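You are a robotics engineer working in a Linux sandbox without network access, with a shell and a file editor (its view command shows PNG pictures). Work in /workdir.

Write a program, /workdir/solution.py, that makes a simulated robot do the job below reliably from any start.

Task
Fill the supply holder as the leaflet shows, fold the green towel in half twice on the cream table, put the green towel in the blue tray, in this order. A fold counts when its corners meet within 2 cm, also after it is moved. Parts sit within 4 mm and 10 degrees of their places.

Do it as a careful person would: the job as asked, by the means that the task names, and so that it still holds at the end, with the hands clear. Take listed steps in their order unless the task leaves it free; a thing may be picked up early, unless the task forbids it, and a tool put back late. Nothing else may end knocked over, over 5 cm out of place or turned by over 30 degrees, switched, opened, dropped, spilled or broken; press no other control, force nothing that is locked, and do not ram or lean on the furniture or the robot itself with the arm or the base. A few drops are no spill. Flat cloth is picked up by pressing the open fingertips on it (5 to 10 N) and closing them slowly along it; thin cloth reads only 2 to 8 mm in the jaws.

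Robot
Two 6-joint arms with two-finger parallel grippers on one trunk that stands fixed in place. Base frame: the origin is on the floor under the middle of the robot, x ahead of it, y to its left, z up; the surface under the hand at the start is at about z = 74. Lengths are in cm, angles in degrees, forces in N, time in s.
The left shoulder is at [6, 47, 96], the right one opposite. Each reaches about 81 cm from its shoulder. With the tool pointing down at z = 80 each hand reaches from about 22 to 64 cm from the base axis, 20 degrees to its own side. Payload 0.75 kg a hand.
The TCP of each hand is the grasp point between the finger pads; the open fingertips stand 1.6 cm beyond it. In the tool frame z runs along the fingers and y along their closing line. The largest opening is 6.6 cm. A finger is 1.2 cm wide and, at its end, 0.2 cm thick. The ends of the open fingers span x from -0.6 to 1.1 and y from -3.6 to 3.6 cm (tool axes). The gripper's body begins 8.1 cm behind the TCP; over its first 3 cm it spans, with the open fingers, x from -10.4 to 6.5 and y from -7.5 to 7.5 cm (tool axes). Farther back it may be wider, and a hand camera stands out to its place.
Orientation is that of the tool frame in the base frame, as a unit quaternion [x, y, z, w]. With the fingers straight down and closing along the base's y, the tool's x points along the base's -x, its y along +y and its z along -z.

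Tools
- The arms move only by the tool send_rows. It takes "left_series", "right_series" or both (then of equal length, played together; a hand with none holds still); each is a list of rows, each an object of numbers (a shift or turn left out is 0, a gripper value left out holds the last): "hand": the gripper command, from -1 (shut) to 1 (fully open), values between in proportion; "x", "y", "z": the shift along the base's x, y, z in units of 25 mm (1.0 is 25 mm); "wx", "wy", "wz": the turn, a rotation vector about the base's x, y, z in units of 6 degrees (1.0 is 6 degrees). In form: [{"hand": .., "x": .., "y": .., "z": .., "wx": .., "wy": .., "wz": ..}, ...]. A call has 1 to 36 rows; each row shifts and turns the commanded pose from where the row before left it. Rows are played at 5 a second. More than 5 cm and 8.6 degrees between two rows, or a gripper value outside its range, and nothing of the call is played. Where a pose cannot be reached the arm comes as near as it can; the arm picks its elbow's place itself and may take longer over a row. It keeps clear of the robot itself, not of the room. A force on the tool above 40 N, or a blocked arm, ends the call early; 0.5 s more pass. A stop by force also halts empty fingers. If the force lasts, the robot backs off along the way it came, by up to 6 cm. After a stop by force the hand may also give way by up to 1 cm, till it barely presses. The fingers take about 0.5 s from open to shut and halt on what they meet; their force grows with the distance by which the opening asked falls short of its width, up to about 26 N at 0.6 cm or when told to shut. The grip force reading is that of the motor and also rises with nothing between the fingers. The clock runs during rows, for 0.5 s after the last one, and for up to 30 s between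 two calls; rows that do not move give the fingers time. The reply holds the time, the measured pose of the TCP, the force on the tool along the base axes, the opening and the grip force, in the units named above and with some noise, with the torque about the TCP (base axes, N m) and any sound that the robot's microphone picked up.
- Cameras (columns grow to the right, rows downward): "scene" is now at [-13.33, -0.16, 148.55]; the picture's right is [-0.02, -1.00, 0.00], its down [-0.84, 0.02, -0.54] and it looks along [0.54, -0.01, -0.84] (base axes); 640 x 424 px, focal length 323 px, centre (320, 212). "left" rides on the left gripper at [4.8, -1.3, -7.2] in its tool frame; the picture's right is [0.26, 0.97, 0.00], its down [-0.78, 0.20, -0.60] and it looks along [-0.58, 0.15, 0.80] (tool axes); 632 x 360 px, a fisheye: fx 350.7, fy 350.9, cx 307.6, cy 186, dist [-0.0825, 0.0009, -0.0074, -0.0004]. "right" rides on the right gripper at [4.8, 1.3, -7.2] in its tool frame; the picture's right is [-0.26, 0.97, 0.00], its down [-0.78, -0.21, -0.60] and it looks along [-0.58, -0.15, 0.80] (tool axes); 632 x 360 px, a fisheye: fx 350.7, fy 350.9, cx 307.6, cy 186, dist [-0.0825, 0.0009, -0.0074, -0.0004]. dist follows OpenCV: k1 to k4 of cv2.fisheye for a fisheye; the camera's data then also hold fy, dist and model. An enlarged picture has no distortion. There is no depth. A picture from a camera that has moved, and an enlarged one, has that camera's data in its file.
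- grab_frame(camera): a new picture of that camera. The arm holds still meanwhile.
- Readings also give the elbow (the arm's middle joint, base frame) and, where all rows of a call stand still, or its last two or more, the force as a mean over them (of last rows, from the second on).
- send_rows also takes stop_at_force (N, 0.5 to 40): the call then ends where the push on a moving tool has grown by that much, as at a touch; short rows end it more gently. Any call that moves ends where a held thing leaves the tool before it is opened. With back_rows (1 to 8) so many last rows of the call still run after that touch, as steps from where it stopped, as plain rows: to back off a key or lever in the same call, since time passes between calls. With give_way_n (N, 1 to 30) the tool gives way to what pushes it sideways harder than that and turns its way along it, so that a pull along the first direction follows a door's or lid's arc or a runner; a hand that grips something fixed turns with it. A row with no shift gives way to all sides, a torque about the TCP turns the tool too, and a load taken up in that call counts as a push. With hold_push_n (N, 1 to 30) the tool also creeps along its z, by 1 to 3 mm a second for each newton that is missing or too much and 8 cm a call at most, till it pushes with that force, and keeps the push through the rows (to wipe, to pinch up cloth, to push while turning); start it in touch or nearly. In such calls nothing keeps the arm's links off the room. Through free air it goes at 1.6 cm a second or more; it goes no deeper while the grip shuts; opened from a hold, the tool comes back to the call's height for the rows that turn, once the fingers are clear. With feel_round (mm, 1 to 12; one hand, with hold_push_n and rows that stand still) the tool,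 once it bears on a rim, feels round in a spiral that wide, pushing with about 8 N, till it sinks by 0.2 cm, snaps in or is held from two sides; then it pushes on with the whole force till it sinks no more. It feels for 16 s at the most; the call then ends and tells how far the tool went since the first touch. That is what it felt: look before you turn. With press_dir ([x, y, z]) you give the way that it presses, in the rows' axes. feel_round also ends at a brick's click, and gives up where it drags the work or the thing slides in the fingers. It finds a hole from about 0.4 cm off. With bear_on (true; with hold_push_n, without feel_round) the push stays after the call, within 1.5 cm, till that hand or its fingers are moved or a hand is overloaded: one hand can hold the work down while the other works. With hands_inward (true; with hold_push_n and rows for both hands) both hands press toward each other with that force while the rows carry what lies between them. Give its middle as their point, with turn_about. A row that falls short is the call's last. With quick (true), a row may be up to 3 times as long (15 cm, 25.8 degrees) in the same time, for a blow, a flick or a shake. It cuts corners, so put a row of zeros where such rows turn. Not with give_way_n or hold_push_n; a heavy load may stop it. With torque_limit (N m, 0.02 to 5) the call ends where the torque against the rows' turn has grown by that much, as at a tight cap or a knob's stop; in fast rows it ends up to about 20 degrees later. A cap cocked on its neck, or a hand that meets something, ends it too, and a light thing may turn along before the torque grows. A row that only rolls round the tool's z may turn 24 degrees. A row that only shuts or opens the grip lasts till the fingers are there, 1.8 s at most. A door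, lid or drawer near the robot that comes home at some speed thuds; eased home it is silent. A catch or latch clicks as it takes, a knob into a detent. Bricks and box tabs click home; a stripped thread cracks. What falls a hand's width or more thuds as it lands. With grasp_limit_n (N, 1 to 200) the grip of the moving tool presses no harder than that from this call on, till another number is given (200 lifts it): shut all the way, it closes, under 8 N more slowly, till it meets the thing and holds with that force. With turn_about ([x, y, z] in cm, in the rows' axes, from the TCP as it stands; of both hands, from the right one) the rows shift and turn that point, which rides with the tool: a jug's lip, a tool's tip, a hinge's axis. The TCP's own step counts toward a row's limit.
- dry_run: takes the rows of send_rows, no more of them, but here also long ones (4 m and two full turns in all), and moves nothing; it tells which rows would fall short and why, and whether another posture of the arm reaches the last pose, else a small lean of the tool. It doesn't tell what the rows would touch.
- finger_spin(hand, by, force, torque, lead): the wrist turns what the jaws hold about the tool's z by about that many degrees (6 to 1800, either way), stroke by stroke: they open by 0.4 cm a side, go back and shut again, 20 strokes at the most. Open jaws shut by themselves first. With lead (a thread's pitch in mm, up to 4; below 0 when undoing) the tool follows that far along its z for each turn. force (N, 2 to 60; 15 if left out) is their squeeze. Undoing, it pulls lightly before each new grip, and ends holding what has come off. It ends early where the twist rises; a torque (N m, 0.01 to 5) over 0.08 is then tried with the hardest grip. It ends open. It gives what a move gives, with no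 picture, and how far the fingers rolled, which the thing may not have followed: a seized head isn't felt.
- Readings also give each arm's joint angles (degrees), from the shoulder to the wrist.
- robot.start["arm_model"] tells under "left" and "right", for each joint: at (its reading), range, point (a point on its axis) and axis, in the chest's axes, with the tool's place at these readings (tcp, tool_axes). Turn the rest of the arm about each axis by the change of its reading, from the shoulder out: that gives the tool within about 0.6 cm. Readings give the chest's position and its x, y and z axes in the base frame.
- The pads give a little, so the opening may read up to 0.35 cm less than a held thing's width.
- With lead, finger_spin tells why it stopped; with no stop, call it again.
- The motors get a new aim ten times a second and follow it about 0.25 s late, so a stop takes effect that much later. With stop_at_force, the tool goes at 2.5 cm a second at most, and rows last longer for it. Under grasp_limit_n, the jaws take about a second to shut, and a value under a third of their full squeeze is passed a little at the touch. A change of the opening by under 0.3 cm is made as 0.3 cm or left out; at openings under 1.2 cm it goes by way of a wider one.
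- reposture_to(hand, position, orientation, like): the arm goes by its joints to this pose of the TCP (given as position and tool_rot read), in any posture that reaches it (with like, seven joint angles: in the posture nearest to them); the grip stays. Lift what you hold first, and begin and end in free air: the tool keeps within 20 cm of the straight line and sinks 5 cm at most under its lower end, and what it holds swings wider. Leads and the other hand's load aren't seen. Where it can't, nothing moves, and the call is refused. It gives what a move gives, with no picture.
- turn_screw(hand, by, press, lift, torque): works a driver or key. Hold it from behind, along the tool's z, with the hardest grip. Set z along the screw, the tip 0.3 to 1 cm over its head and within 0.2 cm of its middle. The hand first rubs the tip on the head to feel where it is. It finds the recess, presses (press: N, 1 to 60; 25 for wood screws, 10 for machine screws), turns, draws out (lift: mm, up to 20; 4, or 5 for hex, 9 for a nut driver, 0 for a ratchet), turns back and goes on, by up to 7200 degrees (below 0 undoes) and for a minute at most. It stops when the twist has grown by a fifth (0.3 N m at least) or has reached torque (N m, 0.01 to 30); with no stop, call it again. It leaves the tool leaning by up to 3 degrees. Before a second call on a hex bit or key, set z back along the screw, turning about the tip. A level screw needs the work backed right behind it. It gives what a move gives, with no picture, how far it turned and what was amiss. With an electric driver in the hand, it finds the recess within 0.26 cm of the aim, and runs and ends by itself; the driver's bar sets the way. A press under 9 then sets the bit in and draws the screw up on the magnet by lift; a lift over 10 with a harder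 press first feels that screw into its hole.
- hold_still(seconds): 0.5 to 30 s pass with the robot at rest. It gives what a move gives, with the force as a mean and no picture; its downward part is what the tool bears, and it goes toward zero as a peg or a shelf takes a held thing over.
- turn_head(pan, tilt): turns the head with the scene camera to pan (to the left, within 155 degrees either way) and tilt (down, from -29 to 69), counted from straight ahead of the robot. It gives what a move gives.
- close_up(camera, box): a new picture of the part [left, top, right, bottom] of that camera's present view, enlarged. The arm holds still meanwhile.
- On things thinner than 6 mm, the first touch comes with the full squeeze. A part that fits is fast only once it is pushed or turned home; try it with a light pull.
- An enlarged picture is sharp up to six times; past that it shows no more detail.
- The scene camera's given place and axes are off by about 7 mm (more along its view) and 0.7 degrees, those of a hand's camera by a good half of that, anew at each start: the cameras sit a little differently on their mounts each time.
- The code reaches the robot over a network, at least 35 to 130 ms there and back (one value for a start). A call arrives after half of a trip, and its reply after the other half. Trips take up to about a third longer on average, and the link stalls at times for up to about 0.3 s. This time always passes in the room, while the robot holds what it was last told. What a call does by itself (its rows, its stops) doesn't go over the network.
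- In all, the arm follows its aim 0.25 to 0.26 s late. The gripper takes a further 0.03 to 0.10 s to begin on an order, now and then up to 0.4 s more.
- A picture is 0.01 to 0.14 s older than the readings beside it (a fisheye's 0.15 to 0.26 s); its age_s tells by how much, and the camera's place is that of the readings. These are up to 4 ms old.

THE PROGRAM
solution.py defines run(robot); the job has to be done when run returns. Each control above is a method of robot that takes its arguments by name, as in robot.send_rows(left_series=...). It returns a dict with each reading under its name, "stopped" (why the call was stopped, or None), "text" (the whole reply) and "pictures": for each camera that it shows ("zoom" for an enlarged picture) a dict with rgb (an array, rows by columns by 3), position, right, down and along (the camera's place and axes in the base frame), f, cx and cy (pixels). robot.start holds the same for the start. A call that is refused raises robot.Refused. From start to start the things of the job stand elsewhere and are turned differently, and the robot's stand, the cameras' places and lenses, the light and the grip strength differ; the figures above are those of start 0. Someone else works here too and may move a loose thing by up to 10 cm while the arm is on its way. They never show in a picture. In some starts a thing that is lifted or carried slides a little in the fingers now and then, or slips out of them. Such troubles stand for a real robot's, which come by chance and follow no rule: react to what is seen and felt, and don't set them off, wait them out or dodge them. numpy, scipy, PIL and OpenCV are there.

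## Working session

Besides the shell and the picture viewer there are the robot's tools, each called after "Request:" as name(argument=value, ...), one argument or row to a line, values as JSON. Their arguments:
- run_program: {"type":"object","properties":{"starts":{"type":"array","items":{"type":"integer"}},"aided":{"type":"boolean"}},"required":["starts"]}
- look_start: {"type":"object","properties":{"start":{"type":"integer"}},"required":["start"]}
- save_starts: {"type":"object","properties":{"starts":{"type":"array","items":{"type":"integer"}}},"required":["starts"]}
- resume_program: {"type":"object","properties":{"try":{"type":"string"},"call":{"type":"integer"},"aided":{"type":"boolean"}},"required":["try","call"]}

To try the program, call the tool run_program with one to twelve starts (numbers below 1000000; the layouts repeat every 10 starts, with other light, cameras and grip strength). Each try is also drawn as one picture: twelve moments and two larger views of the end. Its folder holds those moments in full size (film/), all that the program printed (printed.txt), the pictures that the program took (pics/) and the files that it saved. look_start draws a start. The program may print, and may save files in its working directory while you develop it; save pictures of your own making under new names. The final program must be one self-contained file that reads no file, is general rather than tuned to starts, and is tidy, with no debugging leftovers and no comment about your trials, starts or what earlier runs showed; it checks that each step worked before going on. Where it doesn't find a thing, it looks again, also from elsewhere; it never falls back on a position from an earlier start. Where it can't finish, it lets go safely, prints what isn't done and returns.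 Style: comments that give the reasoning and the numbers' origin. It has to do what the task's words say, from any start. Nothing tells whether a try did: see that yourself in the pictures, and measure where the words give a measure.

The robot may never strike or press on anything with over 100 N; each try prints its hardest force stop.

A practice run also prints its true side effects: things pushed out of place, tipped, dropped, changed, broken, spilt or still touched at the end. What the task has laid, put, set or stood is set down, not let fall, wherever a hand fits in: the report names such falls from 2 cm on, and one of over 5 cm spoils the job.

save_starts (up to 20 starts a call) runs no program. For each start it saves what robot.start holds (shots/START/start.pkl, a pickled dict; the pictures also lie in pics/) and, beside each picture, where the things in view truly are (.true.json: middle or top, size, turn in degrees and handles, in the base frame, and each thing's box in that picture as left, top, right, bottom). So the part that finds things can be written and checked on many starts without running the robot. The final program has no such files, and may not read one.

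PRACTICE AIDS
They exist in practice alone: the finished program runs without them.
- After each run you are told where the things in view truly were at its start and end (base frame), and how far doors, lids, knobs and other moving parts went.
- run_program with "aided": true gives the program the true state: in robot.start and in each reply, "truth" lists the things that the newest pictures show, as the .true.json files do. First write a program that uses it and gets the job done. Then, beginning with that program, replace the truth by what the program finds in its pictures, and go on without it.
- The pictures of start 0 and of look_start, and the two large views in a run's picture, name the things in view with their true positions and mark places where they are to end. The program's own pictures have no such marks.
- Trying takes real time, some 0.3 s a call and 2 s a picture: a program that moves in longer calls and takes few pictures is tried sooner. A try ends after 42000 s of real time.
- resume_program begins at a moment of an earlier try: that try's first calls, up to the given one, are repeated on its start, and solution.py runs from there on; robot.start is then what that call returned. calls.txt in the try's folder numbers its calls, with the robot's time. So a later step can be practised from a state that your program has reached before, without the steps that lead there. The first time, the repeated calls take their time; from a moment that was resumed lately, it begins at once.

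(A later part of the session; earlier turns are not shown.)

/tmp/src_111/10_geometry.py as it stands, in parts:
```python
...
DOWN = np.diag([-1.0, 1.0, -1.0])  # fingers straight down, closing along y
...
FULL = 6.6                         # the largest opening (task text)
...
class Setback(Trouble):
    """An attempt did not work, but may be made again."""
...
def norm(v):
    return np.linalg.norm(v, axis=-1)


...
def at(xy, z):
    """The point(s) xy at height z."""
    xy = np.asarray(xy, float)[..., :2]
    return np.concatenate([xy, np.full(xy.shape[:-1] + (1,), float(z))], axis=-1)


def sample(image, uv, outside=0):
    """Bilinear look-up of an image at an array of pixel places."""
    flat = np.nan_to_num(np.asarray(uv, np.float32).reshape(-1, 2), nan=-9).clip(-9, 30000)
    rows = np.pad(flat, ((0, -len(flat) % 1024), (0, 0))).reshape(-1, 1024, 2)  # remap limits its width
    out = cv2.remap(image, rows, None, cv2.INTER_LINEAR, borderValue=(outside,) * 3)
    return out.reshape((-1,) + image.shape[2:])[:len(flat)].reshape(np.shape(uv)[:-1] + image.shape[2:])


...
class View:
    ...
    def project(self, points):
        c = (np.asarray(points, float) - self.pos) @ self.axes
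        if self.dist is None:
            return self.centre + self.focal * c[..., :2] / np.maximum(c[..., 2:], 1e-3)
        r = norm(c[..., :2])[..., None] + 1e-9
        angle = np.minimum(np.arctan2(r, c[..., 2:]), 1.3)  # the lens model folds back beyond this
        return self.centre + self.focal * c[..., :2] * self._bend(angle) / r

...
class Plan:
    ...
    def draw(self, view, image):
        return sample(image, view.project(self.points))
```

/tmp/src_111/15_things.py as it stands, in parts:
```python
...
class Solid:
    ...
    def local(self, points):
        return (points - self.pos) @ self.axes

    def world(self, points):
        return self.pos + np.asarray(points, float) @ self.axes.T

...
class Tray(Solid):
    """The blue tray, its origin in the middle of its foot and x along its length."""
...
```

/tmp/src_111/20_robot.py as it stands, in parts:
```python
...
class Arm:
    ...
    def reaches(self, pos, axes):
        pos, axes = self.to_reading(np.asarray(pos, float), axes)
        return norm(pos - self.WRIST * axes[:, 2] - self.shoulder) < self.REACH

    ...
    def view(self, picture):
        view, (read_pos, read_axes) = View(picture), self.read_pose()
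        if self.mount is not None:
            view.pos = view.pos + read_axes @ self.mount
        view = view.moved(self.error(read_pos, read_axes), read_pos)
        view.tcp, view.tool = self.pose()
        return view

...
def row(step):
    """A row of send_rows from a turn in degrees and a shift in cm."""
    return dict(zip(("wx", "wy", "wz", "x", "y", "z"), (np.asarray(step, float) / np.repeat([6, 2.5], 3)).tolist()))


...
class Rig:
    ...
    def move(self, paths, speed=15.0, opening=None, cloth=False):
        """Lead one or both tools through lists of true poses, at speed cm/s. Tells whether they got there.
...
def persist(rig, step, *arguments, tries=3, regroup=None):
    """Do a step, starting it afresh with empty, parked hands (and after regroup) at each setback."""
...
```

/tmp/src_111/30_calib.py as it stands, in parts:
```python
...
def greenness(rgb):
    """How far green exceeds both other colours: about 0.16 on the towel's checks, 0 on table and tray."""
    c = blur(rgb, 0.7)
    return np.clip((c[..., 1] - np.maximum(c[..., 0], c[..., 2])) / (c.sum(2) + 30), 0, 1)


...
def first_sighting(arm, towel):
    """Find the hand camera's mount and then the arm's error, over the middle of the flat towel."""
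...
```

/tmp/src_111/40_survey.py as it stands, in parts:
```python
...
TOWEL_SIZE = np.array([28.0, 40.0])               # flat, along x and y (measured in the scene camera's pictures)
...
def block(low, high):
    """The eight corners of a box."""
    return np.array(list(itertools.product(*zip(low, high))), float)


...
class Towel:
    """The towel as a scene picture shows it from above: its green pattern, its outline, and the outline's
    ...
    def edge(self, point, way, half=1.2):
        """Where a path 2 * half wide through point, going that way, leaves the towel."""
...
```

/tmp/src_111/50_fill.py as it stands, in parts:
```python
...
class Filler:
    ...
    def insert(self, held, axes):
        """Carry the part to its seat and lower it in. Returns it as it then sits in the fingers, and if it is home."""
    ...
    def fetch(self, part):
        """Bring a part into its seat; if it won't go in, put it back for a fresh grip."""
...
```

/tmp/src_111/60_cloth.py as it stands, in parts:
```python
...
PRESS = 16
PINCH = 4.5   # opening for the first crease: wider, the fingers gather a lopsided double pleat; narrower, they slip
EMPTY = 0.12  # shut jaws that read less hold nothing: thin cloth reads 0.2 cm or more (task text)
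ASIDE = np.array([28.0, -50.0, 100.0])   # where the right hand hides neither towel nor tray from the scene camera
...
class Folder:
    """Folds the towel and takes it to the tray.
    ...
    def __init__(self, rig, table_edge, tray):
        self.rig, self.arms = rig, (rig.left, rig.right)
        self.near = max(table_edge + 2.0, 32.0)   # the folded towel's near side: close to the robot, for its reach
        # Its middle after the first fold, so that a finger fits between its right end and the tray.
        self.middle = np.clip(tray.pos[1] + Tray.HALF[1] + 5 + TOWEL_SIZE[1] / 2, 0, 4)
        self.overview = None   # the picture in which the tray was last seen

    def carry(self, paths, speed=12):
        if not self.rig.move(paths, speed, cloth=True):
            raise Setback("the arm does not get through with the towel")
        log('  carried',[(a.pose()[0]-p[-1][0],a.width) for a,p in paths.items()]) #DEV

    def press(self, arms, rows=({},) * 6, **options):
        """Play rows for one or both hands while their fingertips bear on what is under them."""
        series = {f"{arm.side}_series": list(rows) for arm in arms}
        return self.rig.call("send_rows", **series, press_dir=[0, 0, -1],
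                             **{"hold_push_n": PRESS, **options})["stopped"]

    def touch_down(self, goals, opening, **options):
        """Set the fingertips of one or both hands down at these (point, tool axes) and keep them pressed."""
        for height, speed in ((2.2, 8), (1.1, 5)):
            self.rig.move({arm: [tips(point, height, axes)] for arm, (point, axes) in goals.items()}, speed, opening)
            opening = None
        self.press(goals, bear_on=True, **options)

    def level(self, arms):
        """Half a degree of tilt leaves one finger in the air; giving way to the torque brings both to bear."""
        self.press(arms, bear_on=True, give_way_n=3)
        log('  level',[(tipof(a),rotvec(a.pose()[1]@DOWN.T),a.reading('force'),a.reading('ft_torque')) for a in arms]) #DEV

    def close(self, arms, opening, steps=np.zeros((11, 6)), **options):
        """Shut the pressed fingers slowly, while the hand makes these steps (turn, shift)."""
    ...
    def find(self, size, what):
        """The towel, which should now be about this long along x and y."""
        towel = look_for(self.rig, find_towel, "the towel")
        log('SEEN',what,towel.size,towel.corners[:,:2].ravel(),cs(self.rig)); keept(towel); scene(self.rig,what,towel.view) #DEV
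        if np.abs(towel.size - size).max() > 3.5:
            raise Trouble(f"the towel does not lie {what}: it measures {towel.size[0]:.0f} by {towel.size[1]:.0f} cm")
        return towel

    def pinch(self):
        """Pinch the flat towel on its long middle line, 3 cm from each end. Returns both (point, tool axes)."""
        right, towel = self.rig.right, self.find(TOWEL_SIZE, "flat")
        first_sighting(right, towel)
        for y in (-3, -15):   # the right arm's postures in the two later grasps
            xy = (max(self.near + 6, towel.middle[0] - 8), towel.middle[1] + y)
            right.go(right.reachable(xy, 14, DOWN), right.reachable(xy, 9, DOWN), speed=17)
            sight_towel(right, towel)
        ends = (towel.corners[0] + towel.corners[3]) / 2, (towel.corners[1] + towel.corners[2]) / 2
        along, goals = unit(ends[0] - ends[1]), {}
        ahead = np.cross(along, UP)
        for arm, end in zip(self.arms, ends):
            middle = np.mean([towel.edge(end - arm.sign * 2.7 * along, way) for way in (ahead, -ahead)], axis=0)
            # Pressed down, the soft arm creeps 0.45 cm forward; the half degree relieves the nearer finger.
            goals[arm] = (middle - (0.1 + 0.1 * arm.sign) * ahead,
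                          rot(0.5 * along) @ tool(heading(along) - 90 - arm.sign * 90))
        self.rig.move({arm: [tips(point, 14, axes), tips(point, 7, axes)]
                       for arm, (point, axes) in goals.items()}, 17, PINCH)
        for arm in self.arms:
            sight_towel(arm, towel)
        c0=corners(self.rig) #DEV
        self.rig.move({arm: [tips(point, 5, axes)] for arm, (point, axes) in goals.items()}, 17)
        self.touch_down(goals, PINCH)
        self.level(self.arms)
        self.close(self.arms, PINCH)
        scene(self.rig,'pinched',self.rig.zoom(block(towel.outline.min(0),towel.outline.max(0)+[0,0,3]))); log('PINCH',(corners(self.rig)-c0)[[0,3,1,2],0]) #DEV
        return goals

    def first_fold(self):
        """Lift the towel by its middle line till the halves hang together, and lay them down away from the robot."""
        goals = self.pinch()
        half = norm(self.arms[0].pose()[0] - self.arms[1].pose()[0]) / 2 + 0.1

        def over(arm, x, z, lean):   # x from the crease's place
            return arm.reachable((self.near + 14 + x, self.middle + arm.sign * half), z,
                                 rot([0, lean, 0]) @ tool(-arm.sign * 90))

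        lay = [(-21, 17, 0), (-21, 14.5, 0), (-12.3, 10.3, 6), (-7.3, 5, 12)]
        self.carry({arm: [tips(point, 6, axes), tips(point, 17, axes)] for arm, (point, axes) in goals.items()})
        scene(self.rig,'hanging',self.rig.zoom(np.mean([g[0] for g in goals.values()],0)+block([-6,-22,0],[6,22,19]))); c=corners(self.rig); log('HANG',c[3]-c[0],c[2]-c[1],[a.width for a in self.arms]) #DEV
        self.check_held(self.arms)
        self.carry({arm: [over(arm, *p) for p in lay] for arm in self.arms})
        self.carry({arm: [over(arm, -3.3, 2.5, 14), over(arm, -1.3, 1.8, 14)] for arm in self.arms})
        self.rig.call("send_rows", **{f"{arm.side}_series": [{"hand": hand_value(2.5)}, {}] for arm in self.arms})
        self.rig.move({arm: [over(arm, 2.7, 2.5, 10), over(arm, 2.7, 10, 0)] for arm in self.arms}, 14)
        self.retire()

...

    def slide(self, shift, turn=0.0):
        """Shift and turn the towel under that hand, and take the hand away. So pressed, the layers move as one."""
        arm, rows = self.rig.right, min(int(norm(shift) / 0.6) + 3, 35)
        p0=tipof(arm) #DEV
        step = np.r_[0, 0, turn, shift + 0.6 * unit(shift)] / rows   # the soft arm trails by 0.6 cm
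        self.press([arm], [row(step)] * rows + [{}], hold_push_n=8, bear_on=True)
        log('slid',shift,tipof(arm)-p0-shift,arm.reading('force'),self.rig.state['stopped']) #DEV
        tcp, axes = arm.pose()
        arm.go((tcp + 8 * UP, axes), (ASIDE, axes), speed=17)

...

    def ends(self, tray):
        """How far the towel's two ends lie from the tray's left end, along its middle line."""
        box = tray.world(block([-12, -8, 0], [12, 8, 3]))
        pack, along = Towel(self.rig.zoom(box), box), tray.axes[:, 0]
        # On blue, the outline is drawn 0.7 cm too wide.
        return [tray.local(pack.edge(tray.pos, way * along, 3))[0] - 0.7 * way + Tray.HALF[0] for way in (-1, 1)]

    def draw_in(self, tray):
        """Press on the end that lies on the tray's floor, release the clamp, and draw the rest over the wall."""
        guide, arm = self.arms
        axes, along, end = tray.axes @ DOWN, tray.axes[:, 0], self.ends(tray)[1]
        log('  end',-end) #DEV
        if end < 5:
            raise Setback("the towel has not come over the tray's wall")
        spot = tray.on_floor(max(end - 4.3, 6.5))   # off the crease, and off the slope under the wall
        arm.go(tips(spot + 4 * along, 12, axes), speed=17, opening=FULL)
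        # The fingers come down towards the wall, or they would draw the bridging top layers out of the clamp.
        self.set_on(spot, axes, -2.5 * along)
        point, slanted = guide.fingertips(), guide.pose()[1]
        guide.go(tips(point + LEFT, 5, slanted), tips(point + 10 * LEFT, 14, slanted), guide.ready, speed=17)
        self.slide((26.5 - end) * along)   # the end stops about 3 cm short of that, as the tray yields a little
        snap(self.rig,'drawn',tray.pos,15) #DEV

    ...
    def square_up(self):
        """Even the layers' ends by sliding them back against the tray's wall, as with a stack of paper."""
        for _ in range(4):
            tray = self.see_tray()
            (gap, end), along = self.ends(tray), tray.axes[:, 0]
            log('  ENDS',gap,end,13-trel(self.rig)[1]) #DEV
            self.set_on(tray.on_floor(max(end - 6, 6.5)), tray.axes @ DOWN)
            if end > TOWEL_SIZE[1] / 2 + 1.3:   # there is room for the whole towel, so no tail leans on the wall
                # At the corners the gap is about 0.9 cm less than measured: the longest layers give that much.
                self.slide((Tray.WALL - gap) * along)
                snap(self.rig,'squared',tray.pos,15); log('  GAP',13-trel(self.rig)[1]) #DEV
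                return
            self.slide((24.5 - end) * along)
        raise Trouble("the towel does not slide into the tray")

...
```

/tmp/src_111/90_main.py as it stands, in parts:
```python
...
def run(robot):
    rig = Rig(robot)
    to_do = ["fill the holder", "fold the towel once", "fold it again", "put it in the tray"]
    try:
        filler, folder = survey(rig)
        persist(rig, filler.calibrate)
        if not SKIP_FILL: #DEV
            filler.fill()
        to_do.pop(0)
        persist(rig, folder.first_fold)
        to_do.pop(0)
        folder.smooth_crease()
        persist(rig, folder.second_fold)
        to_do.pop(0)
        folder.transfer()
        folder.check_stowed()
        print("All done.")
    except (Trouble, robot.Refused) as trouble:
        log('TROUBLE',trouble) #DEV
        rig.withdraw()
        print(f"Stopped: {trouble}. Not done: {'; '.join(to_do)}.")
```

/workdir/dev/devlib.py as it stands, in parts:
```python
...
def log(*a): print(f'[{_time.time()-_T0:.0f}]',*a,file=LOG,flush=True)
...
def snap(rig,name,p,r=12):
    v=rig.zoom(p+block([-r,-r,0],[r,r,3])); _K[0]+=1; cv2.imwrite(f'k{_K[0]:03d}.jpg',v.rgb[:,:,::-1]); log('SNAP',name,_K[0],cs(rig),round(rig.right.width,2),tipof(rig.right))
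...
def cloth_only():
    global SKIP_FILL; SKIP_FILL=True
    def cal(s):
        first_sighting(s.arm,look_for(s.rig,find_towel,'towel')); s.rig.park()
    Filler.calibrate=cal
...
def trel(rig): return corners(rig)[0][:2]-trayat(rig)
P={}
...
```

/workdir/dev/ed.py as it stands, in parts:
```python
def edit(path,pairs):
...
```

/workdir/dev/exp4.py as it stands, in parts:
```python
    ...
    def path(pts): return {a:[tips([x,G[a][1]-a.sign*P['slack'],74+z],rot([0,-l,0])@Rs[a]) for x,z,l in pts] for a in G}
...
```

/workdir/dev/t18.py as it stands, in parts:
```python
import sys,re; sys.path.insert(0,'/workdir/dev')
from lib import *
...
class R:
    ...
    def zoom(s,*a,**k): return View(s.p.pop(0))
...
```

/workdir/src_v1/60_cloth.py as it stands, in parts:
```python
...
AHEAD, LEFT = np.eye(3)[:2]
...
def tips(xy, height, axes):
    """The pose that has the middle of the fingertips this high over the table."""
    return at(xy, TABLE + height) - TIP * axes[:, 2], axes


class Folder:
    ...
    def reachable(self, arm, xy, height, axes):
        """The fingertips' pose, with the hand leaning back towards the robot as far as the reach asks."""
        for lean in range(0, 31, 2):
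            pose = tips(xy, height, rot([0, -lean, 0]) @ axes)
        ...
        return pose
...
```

```bash
cd /workdir; for s in 113_start722 113_start727 113_start737 112_start712 112_start707 113_start725; do grep -A3 "PINCH" runs/$s/log.txt | cut -c1-260 | head -4; done; grep -n "SHORT" runs/11[23]_*/log.txt | cut -c1-200 | awk -F: '{print $1}' | uniq -c; sed -n '/\[219\]/,$p' runs/113_start732/log.txt | grep "^\[" | cut -c1-300
```

```text
[137] PINCH [ 2.7 -1.8  3.3 -1.4]
[152]   SHORT [('left', array([47.57, 17.32, 90.82]), array([47.74, 17.39, 81.6 , 47.74, 17.39, 92.6 ])), ('right', array([ 53.03, -16.92,  90.03]), array([ 53.54, -16.9 ,  81.6 ,  53.54, -16.9 ,  92.6 ]))] None t: 62.8
left_position: [48.45, 17.27, 90.56]
left_tool_rot: [0.675, 0.738, 0.017, -0.014]
[140] PINCH [ 3.1 -1.5  3.4 -1.3]
[156]   carried [(array([-0.77, -0.02, -1.96]), 0.23), (array([-0.71,  0.2 , -2.18]), 0.23)]
[157] HANG [ 1.5 -1.6 -0.3] [ 1.4 -1.4  0.3] [0.23, 0.23]
[179]   carried [(array([0.16, 0.46, 0.82]), 0.23), (array([ 0.19, -0.45,  1.07]), 0.23)]
[140] PINCH [ 3.4 -1.4  3.2 -1.2]
[151]   carried [(array([-0.59, -0.03, -2.35]), 0.2), (array([-0.47,  0.29, -2.  ]), 0.2)]
[152] HANG [ 2.9 -1.1 -0.3] [ 0.  -1.3  0.2] [0.2, 0.2]
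[177]   carried [(array([0.  , 0.22, 1.16]), 0.2), (array([ 0.37, -0.25,  1.01]), 0.2)]
[129] PINCH [ 2.5 -2.1  3.1 -1.5]
[140]   carried [(array([ 0.08, -0.17, -1.76]), 0.27), (array([-0.16,  0.11, -2.24]), 0.2)]
[141] HANG [ 0.6 -1.1 -0.1] [ 0.5 -1.5  0.1] [0.27, 0.2]
[165]   carried [(array([-0.  ,  0.19,  1.31]), 0.27), (array([-0.22, -0.08,  1.01]), 0.2)]
[133] PINCH [ 2.8 -1.8  3.3 -1.3]
[145]   carried [(array([-0.17, -0.22, -1.81]), 0.24), (array([-0.61,  0.14, -2.37]), 0.21)]
[145] HANG [ 3.2 -1.5 -0.2] [ 1.2 -1.2  0.2] [0.24, 0.21]
[168]   carried [(array([0.07, 0.11, 1.13]), 0.24), (array([ 0.1 , -0.11,  1.24]), 0.21)]
[127] PINCH [ 2.9 -1.6  3.2 -1.5]
[137]   carried [(array([-0.05, -0.2 , -1.81]), 0.29), (array([-0.55, -0.07, -2.08]), 0.23)]
[138] HANG [ 1.3 -1.2 -0.2] [ 0.9 -1.3  0.1] [0.29, 0.23]
[161]   carried [(array([-0.03, -0.04,  1.42]), 0.29), (array([-0.12, -0.06,  1.19]), 0.23)]
      1 runs/112_start707/log.txt
      1 runs/112_start712/log.txt
      4 runs/113_start720/log.txt
      4 runs/113_start721/log.txt
      4 runs/113_start722/log.txt
      4 runs/113_start723/log.txt
      3 runs/113_start724/log.txt
      3 runs/113_start725/log.txt
      3 runs/113_start727/log.txt
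      3 runs/113_start728/log.txt
      3 runs/113_start729/log.txt
     12 runs/113_start732/log.txt
      4 runs/113_start737/log.txt
[219] SEEN flat [27.47 39.18] [ 38.4  18.9  44.  -20.5  70.9 -16.4  60.6  22.2] [38.7, 19.2, 74.1]+[[6.1, -39.1, 0.0], [33.2, -34.9, 0.0], [22.7, 3.7, 0.0]] max 48.2 top 76.2
[224]   new towel 0.0
[224] sight right 0.95 [ 0.1   0.02  0.18 -0.09  0.04 -0.  ]
[228]   new towel 0.0
[228] sight right 0.94 [-0.28  0.06 -0.18  0.03  0.04 -0.06]
[232]   new towel 0.0
[232] sight right 0.96 [-0.09  0.34 -0.07 -0.04  0.09  0.05]
[235]   SHORT [('left', array([42.91, 27.18, 94.77]), array([49.9 , 17.88, 89.6 , 49.9 , 17.88, 82.6 ])), ('right', array([ 53.62, -14.79,  88.23]), array([ 56.91, -15.8 ,  89.6 ,  56.91, -15.8 ,  82.6 ]))] None t: 121.4
[236]   SHORT [('left', array([45.8 , 23.95, 91.13]), array([49.9 , 17.88, 82.6 ])), ('right', array([ 53.92, -15.17,  87.03]), array([ 56.91, -15.8 ,  82.6 ]))] None t: 122.4
[238]   new towel 0.0
[239] sight left 0.93 [-0.04 -0.12 -0.12  0.06  0.08 -0.05]
[241]   new towel 0.0
[242] sight right 0.97 [-0.11 -0.26 -0.34  0.34  0.17  0.04]
[243]   SHORT [('left', array([47.45, 21.58, 86.79]), array([49.9 , 17.88, 80.6 ])), ('right', array([ 54.89, -15.31,  84.65]), array([ 56.91, -15.8 ,  80.6 ]))] None t: 126.6
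[244]   SHORT [('left', array([48.75, 19.69, 81.8 ]), array([49.9 , 17.88, 77.8 ])), ('right', array([ 55.28, -15.89,  79.96]), array([ 56.91, -15.8 ,  77.8 ]))] None t: 128.0
[245]   SHORT [('left', array([49.07, 19.05, 80.11]), array([49.9 , 17.88, 76.7 ])), ('right', array([ 55.38, -15.89,  79.51]), array([ 56.91, -15.8 ,  76.7 ]))] None t: 129.0
[248]   level [(array([49.45, 18.75, 74.21]), array([ -0.41,  -0.78, -76.17]), [-1.2, 0.6, 5.8], [0.03, 0.17, -0.02]), (array([ 55.29, -15.98,  74.12]), array([ 0.98, -0.09, 93.32]), [1.4, 1.6, 5.5], [-0.03, 0.01, -0.07])]
[298]   shut [(array([49.99, 18.14, 74.19]), 0.3, array([ -0.04,  -2.5 , -76.29])), (array([ 55.58, -15.94,  74.1 ]), 0.27, array([ 0.48, -1.63, 93.34]))]
[299] PINCH [ 1.8 -1.5  2.5 -1.9]
[305]   SHORT [('left', array([49.07, 18.68, 75.81]), array([49.9 , 17.88, 81.6 , 49.9 , 17.88, 92.6 ])), ('right', array([ 55.56, -15.98,  75.71]), array([ 56.91, -15.8 ,  81.6 ,  56.91, -15.8 ,  92.6 ]))] None t: 140.3
[313]   SHORT [('left', array([49.5 , 18.44, 83.4 ]), array([49.9 , 17.88, 92.6 ])), ('right', array([ 55.3 , -16.43,  79.33]), array([ 56.91, -15.8 ,  92.6 ]))] None t: 141.7
[313] SETBACK the arm does not get through with the towel
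[325]   SHORT [('left', array([49.55, 18.4 , 85.58]), array([49.55, 18.39, 88.  ])), ('right', array([ 55.33, -16.42,  81.8 ]), array([ 55.17, -16.54,  88.  ]))] None t: 145.4
[328]   SHORT [('left', array([ 25.58,  49.61, 109.7 ]), array([ 25.,  50., 108.])), ('right', array([ 26.03, -49.91, 110.47]), array([ 25., -50., 108.]))] None t: 149.6
[328] TROUBLE the arm does not get through with the towel
```

```bash
cd /workdir; cat dev/ed.py; grep -n "TOWEL_SIZE =" -B1 -A1 src/*.py; cat dev/mock.py; python3 - <<'EOF'
import sys; sys.path.insert(0,'/workdir/dev')
from ed import edit
edit('/workdir/src/60_cloth.py',[
('''EMPTY = 0.12''','''CHECK = 10 / 3   # the plaid repeats twelve times along the towel
EMPTY = 0.12'''),
('''        self.overview = None   # the picture in which the tray was last seen
''','''        self.overview = None   # the picture in which the tray was last seen
        # A hard press makes the stretched arm creep and lift a finger, so a missed pinch is tried again lightly.
        self.pinch_pushes = itertools.cycle((PRESS, 10))
'''),
('''    def level(self, arms):''','''    def level(self, arms, **options):'''),
('''bear_on=True, give_way_n=3)
        log('  level\'''','''bear_on=True, give_way_n=3, **options)
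        log('  level\''''),
('''    def pinch(self):
''','''    def fetch(self, towel):
        """Draw the flat towel towards the robot by its near corners, as far as the table allows."""
        goals = {arm: (corner + 5 * (AHEAD - arm.sign * LEFT), DOWN) for arm, corner in zip(self.arms, towel.corners)}
        self.rig.move({arm: [tips(point, 14, axes), tips(point, 5, axes)]
                       for arm, (point, axes) in goals.items()}, 17, FULL)
        self.touch_down(goals, None, hold_push_n=8)
        way = (self.near - towel.outline[:, 0].min()) * AHEAD
        self.press(self.arms, [row(np.r_[0, 0, 0, way / 12])] * 12 + [{}], hold_push_n=8)

    def pinch(self):
'''),
('''        self.rig.move({arm: [tips(point, 14, axes), tips(point, 7, axes)]
                       for arm, (point, axes) in goals.items()}, 17, PINCH)
''','''        if not all(arm.reaches(*tips(point, 2, axes)) for arm, (point, axes) in goals.items()):
            self.fetch(towel)
            raise Setback("the towel lay out of reach")
        self.rig.move({arm: [arm.reachable(point, 14, axes), tips(point, 7, axes)]
                       for arm, (point, axes) in goals.items()}, 17, PINCH)
'''),
('''        self.touch_down(goals, PINCH)
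        self.level(self.arms)
        self.close(self.arms, PINCH)
''','''        push = next(self.pinch_pushes)
        self.touch_down(goals, PINCH, hold_push_n=push)
        self.level(self.arms, hold_push_n=push)
        self.close(self.arms, PINCH, hold_push_n=push)
'''),
('''        self.carry({arm: [tips(point, 6, axes), tips(point, 17, axes)] for arm, (point, axes) in goals.items()})
''','''        self.carry({arm: [tips(point, 6, axes), arm.reachable(point, 17, axes)]
                    for arm, (point, axes) in goals.items()})
'''),
('''    def slide(self, shift, turn=0.0):''','''    def slide(self, shift, turn=0.0, rows=None):'''),
('''        arm, rows = self.rig.right, min(int(norm(shift) / 0.6) + 3, 35)
''','''        arm, rows = self.rig.right, rows or min(int(norm(shift) / 0.6) + 3, 35)
'''),
(('''    def ends(self, tray):''','''    def draw_in(self, tray):'''),'''    def ends(self, tray):
        """How far the top layer's corner and the closed end of the towel lie from the tray's left end."""
        box = tray.world(block([-12, -8, 0], [12, 8, 3]))
        pack = Towel(self.rig.zoom(box), box)
        # On blue, the outline is drawn 0.7 cm too wide.
        end = tray.local(pack.edge(tray.pos, tray.axes[:, 0], 3))[0] - 0.7 + Tray.HALF[0]
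        # The top layer is about 19.3 cm long. Its edge hardly shows on the other layers, so the phase of its plaid
        # gives the rest: the first green check has its middle 0.7 cm from that edge.
        corner, (x, y) = end - 19.3, np.meshgrid(np.arange(1.5, 1.5 + 3 * CHECK, CHECK / 20), np.arange(-6, -2, 0.5))
        strip = tray.world(at(np.dstack([corner + x - Tray.HALF[0], y]), 1.3))
        wave = sample(greenness(pack.view.rgb), pack.view.project(strip)) * np.exp(2j * np.pi * (x - 0.7) / CHECK)
        return corner + np.angle(wave.sum()) / (2 * np.pi) * CHECK, end

'''),
('''        self.slide((26.5 - end) * along)   # the end stops about 3 cm short of that, as the tray yields a little
''','''        # The end stops about 3 cm short of its aim, as the tray yields. The tail stands upright as it comes off the
        # wall: drawn briskly, it has no time to topple onto the towel.
        self.slide((26.5 - end) * along, rows=DRAW_ROWS)
'''),
('''            (gap, end), along = self.ends(tray), tray.axes[:, 0]
            log('  ENDS',gap,end,13-trel(self.rig)[1]) #DEV''','''            (corner, end), along = self.ends(tray), tray.axes[:, 0]
            log('  ENDS',corner,end,13-trel(self.rig)[1]) #DEV'''),
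('''                # At the corners the gap is about 0.9 cm less than measured: the longest layers give that much.
                self.slide((Tray.WALL - gap) * along)
''','''                # The longer layers give way. The top one stops 0.7 cm short of the wall, or it would ride up on it.
                self.slide((Tray.WALL + 0.7 - corner) * along)
'''),
])
edit('/workdir/src/90_main.py',[('persist(rig, folder.first_fold)','persist(rig, folder.first_fold, tries=4)')])
EOF
sed -n '/def ends/,/def load/p' src/60_cloth.py; grep -n "def world" -A3 src/15_things.py
```

```text
def edit(path,pairs):
    s=open(path).read()
    for a,b in pairs:
        if isinstance(a,tuple):
            i=s.index(a[0]); j=s.index(a[1],i) if a[1] else len(s); s=s[:i]+b+s[j:]
        else:
            assert s.count(a)==1,(path,s.count(a),a); s=s.replace(a,b)
    open(path,'w').write(s)
src/40_survey.py-6-HEAD_VIEWS = [(5, 50), (20, 46), (-10, 54)]       # pan and tilt; the first shows all of WORK_AREA
src/40_survey.py:7:TOWEL_SIZE = np.array([28.0, 40.0])               # flat, along x and y (measured in the scene camera's pictures)
src/40_survey.py-8-
"""Smoke test of solution.py's cloth steps with a kinematic dummy robot (no physics)."""
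import pickle,os,copy,sys,numpy as np
from scipy.spatial.transform import Rotation as Ro
src=open('/workdir/solution.py').read(); start=pickle.load(open('/workdir/shots/1/start.pkl','rb'))
os.makedirs('/tmp/mock',exist_ok=True); os.chdir('/tmp/mock')
G={'__name__':'sol'}; exec(compile(src,'solution.py','exec'),G)
class Robot:
    class Refused(Exception): pass
    def __init__(s):
        s.start=start; s.st={k:copy.deepcopy(v) for k,v in start.items() if k!='pictures'}; s.n=0
        s.st['truth']=[dict(name='green towel',own_corners=np.zeros((4,3)).tolist(),top_z=75,lies_open=1),dict(name='blue tray',centre=[45,-33,75])]
    def reply(s,**k): s.n+=1; return dict(s.st,stopped=None,text='',**k)
    def send_rows(s,left_series=None,right_series=None,**o):
        for side,rows in (('left',left_series),('right',right_series)):
            if rows is None: continue
            assert 1<=len(rows)<=36,len(rows)
            for r in rows:
                d=np.array([r.get(k,0) for k in 'xyz'])*2.5; w=np.array([r.get(k,0) for k in('wx','wy','wz')])*6
                assert np.isfinite(d).all() and np.linalg.norm(d)<=5 and np.linalg.norm(w)<=8.6,(d,w)
                s.st[side+'_position']=(s.st[side+'_position']+d).tolist()
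                s.st[side+'_tool_rot']=(Ro.from_rotvec(np.radians(w))*Ro.from_quat(s.st[side+'_tool_rot'])).as_quat().tolist()
                if 'hand' in r: assert -1<=r['hand']<=1; s.st[side+'_grip_width']=max(0.6,(r['hand']+1)*3.3)
        return s.reply()
    def dry_run(s,**k): return s.reply()
    def hold_still(s,**k): return s.reply()
    def turn_head(s,**k): return s.reply()
    def grab_frame(s,camera): return s.reply(pictures={camera:start['pictures'][camera]})
    def close_up(s,camera,box): return s.reply(pictures={'zoom':start['pictures'][camera]})
real=G['Folder'].find
G['Folder'].find=lambda self,size,what,*a,**k: G['look_for'](self.rig,G['find_towel'],'towel')
G['sight_towel']=G['sight_thing']=lambda *a,**k: True
G['first_sighting']=G['check_unmoved']=lambda *a,**k: None
G['Arm'].rows=lambda self,steps:[G['row'](s) for s in steps]
G['Folder'].check_stowed=lambda s: None
_e=iter([[3.,12.],[1.,19.],[3.,23.]]); G["Folder"].ends=lambda s,t:next(_e)
_mt=G['Folder'].move_tray
def mt(s,goal,*a,**k):
    old=s.see_tray(); q=iter([old]); s.see_tray=lambda:next(q,goal)
    return _mt(s,goal,*a,**k)
G['Folder'].move_tray=mt
def survey(rig):
    rig.aim_head(0,55); ov=rig.zoom(G['OVERVIEW']); tray=G['look_for'](rig,G['find_tray'],'tray')
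    class F:
        def __init__(s): s.arm,s.rig=rig.left,rig
        def calibrate(s): pass
        def fill(s): pass
    return F(),G['Folder'](rig,30,tray)
G['survey']=survey
r=Robot(); G['run'](r); print('mock ok, calls',r.n)
    def ends(self, tray):
        """How far the top layer's corner and the closed end of the towel lie from the tray's left end."""
        box = tray.world(block([-12, -8, 0], [12, 8, 3]))
        pack = Towel(self.rig.zoom(box), box)
        # On blue, the outline is drawn 0.7 cm too wide.
        end = tray.local(pack.edge(tray.pos, tray.axes[:, 0], 3))[0] - 0.7 + Tray.HALF[0]
        # The top layer is about 19.3 cm long. Its edge hardly shows on the other layers, so the phase of its plaid
        # gives the rest: the first green check has its middle 0.7 cm from that edge.
        corner, (x, y) = end - 19.3, np.meshgrid(np.arange(1.5, 1.5 + 3 * CHECK, CHECK / 20), np.arange(-6, -2, 0.5))
        strip = tray.world(at(np.dstack([corner + x - Tray.HALF[0], y]), 1.3))
        wave = sample(greenness(pack.view.rgb), pack.view.project(strip)) * np.exp(2j * np.pi * (x - 0.7) / CHECK)
        return corner + np.angle(wave.sum()) / (2 * np.pi) * CHECK, end

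    def draw_in(self, tray):
        """Press on the end that lies on the tray's floor, release the clamp, and draw the rest over the wall."""
        guide, arm = self.arms
        axes, along, end = tray.axes @ DOWN, tray.axes[:, 0], self.ends(tray)[1]
        log('  end',-end) #DEV
        if end < 5:
            raise Setback("the towel has not come over the tray's wall")
        spot = tray.on_floor(max(end - 4.3, 6.5))   # off the crease, and off the slope under the wall
        arm.go(tips(spot + 4 * along, 12, axes), speed=17, opening=FULL)
        # The fingers come down towards the wall, or they would draw the bridging top layers out of the clamp.
        self.set_on(spot, axes, -2.5 * along)
        point, slanted = guide.fingertips(), guide.pose()[1]
        guide.go(tips(point + LEFT, 5, slanted), tips(point + 10 * LEFT, 14, slanted), guide.ready, speed=17)
        # The end stops about 3 cm short of its aim, as the tray yields. The tail stands upright as it comes off the
        # wall: drawn briskly, it has no time to topple onto the towel.
        self.slide((26.5 - end) * along, rows=DRAW_ROWS)
        snap(self.rig,'drawn',tray.pos,15) #DEV

    def load(self):
13:    def world(self, points):
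14-        return self.pos + np.asarray(points, float) @ self.axes.T
15-
16-    def posed(self, pos, axes):
```

```bash
cd /workdir; python3 - <<'EOF'
import sys; sys.path.insert(0,'/workdir/dev')
from ed import edit
edit('/workdir/src/60_cloth.py',[
('''    def slide(self, shift, turn=0.0, rows=None):''','''    def slide(self, shift, turn=0.0, speed=2.5):'''),
('''rows or min(int(norm(shift) / 0.6) + 3, 35)''','''min(int(5 * (norm(shift) + 0.6) / speed) + 1, 35)'''),
('''rows=DRAW_ROWS)''','''speed=P['speed'])'''),
])
EOF
cat > dev/exp65.py <<'EOF'
_run=run
def record(*a,**k): pass
_pinch=Folder.pinch
def pinch(self):
    if P['retry'] and not P.get('did'):
        P['did']=1; towel=self.find(TOWEL_SIZE,'flat'); first_sighting(self.rig.right,towel); self.near-=1; self.fetch(towel); self.near+=1; next(self.pinch_pushes)
        snap(self.rig,'fetched',towel.middle,24); raise Setback('forced')
    return _pinch(self)
Folder.pinch=pinch
def run(robot):
    P.update(draw(robot,speed=[20,20,12],retry=[0,0,0,1]))
    log('VAR',P)
    cloth_only(); return _run(robot)
EOF
./build.sh dev/exp65.py; python3 dev/mock.py
```

```text
Setback: forced.
All done.
mock ok, calls 207
```

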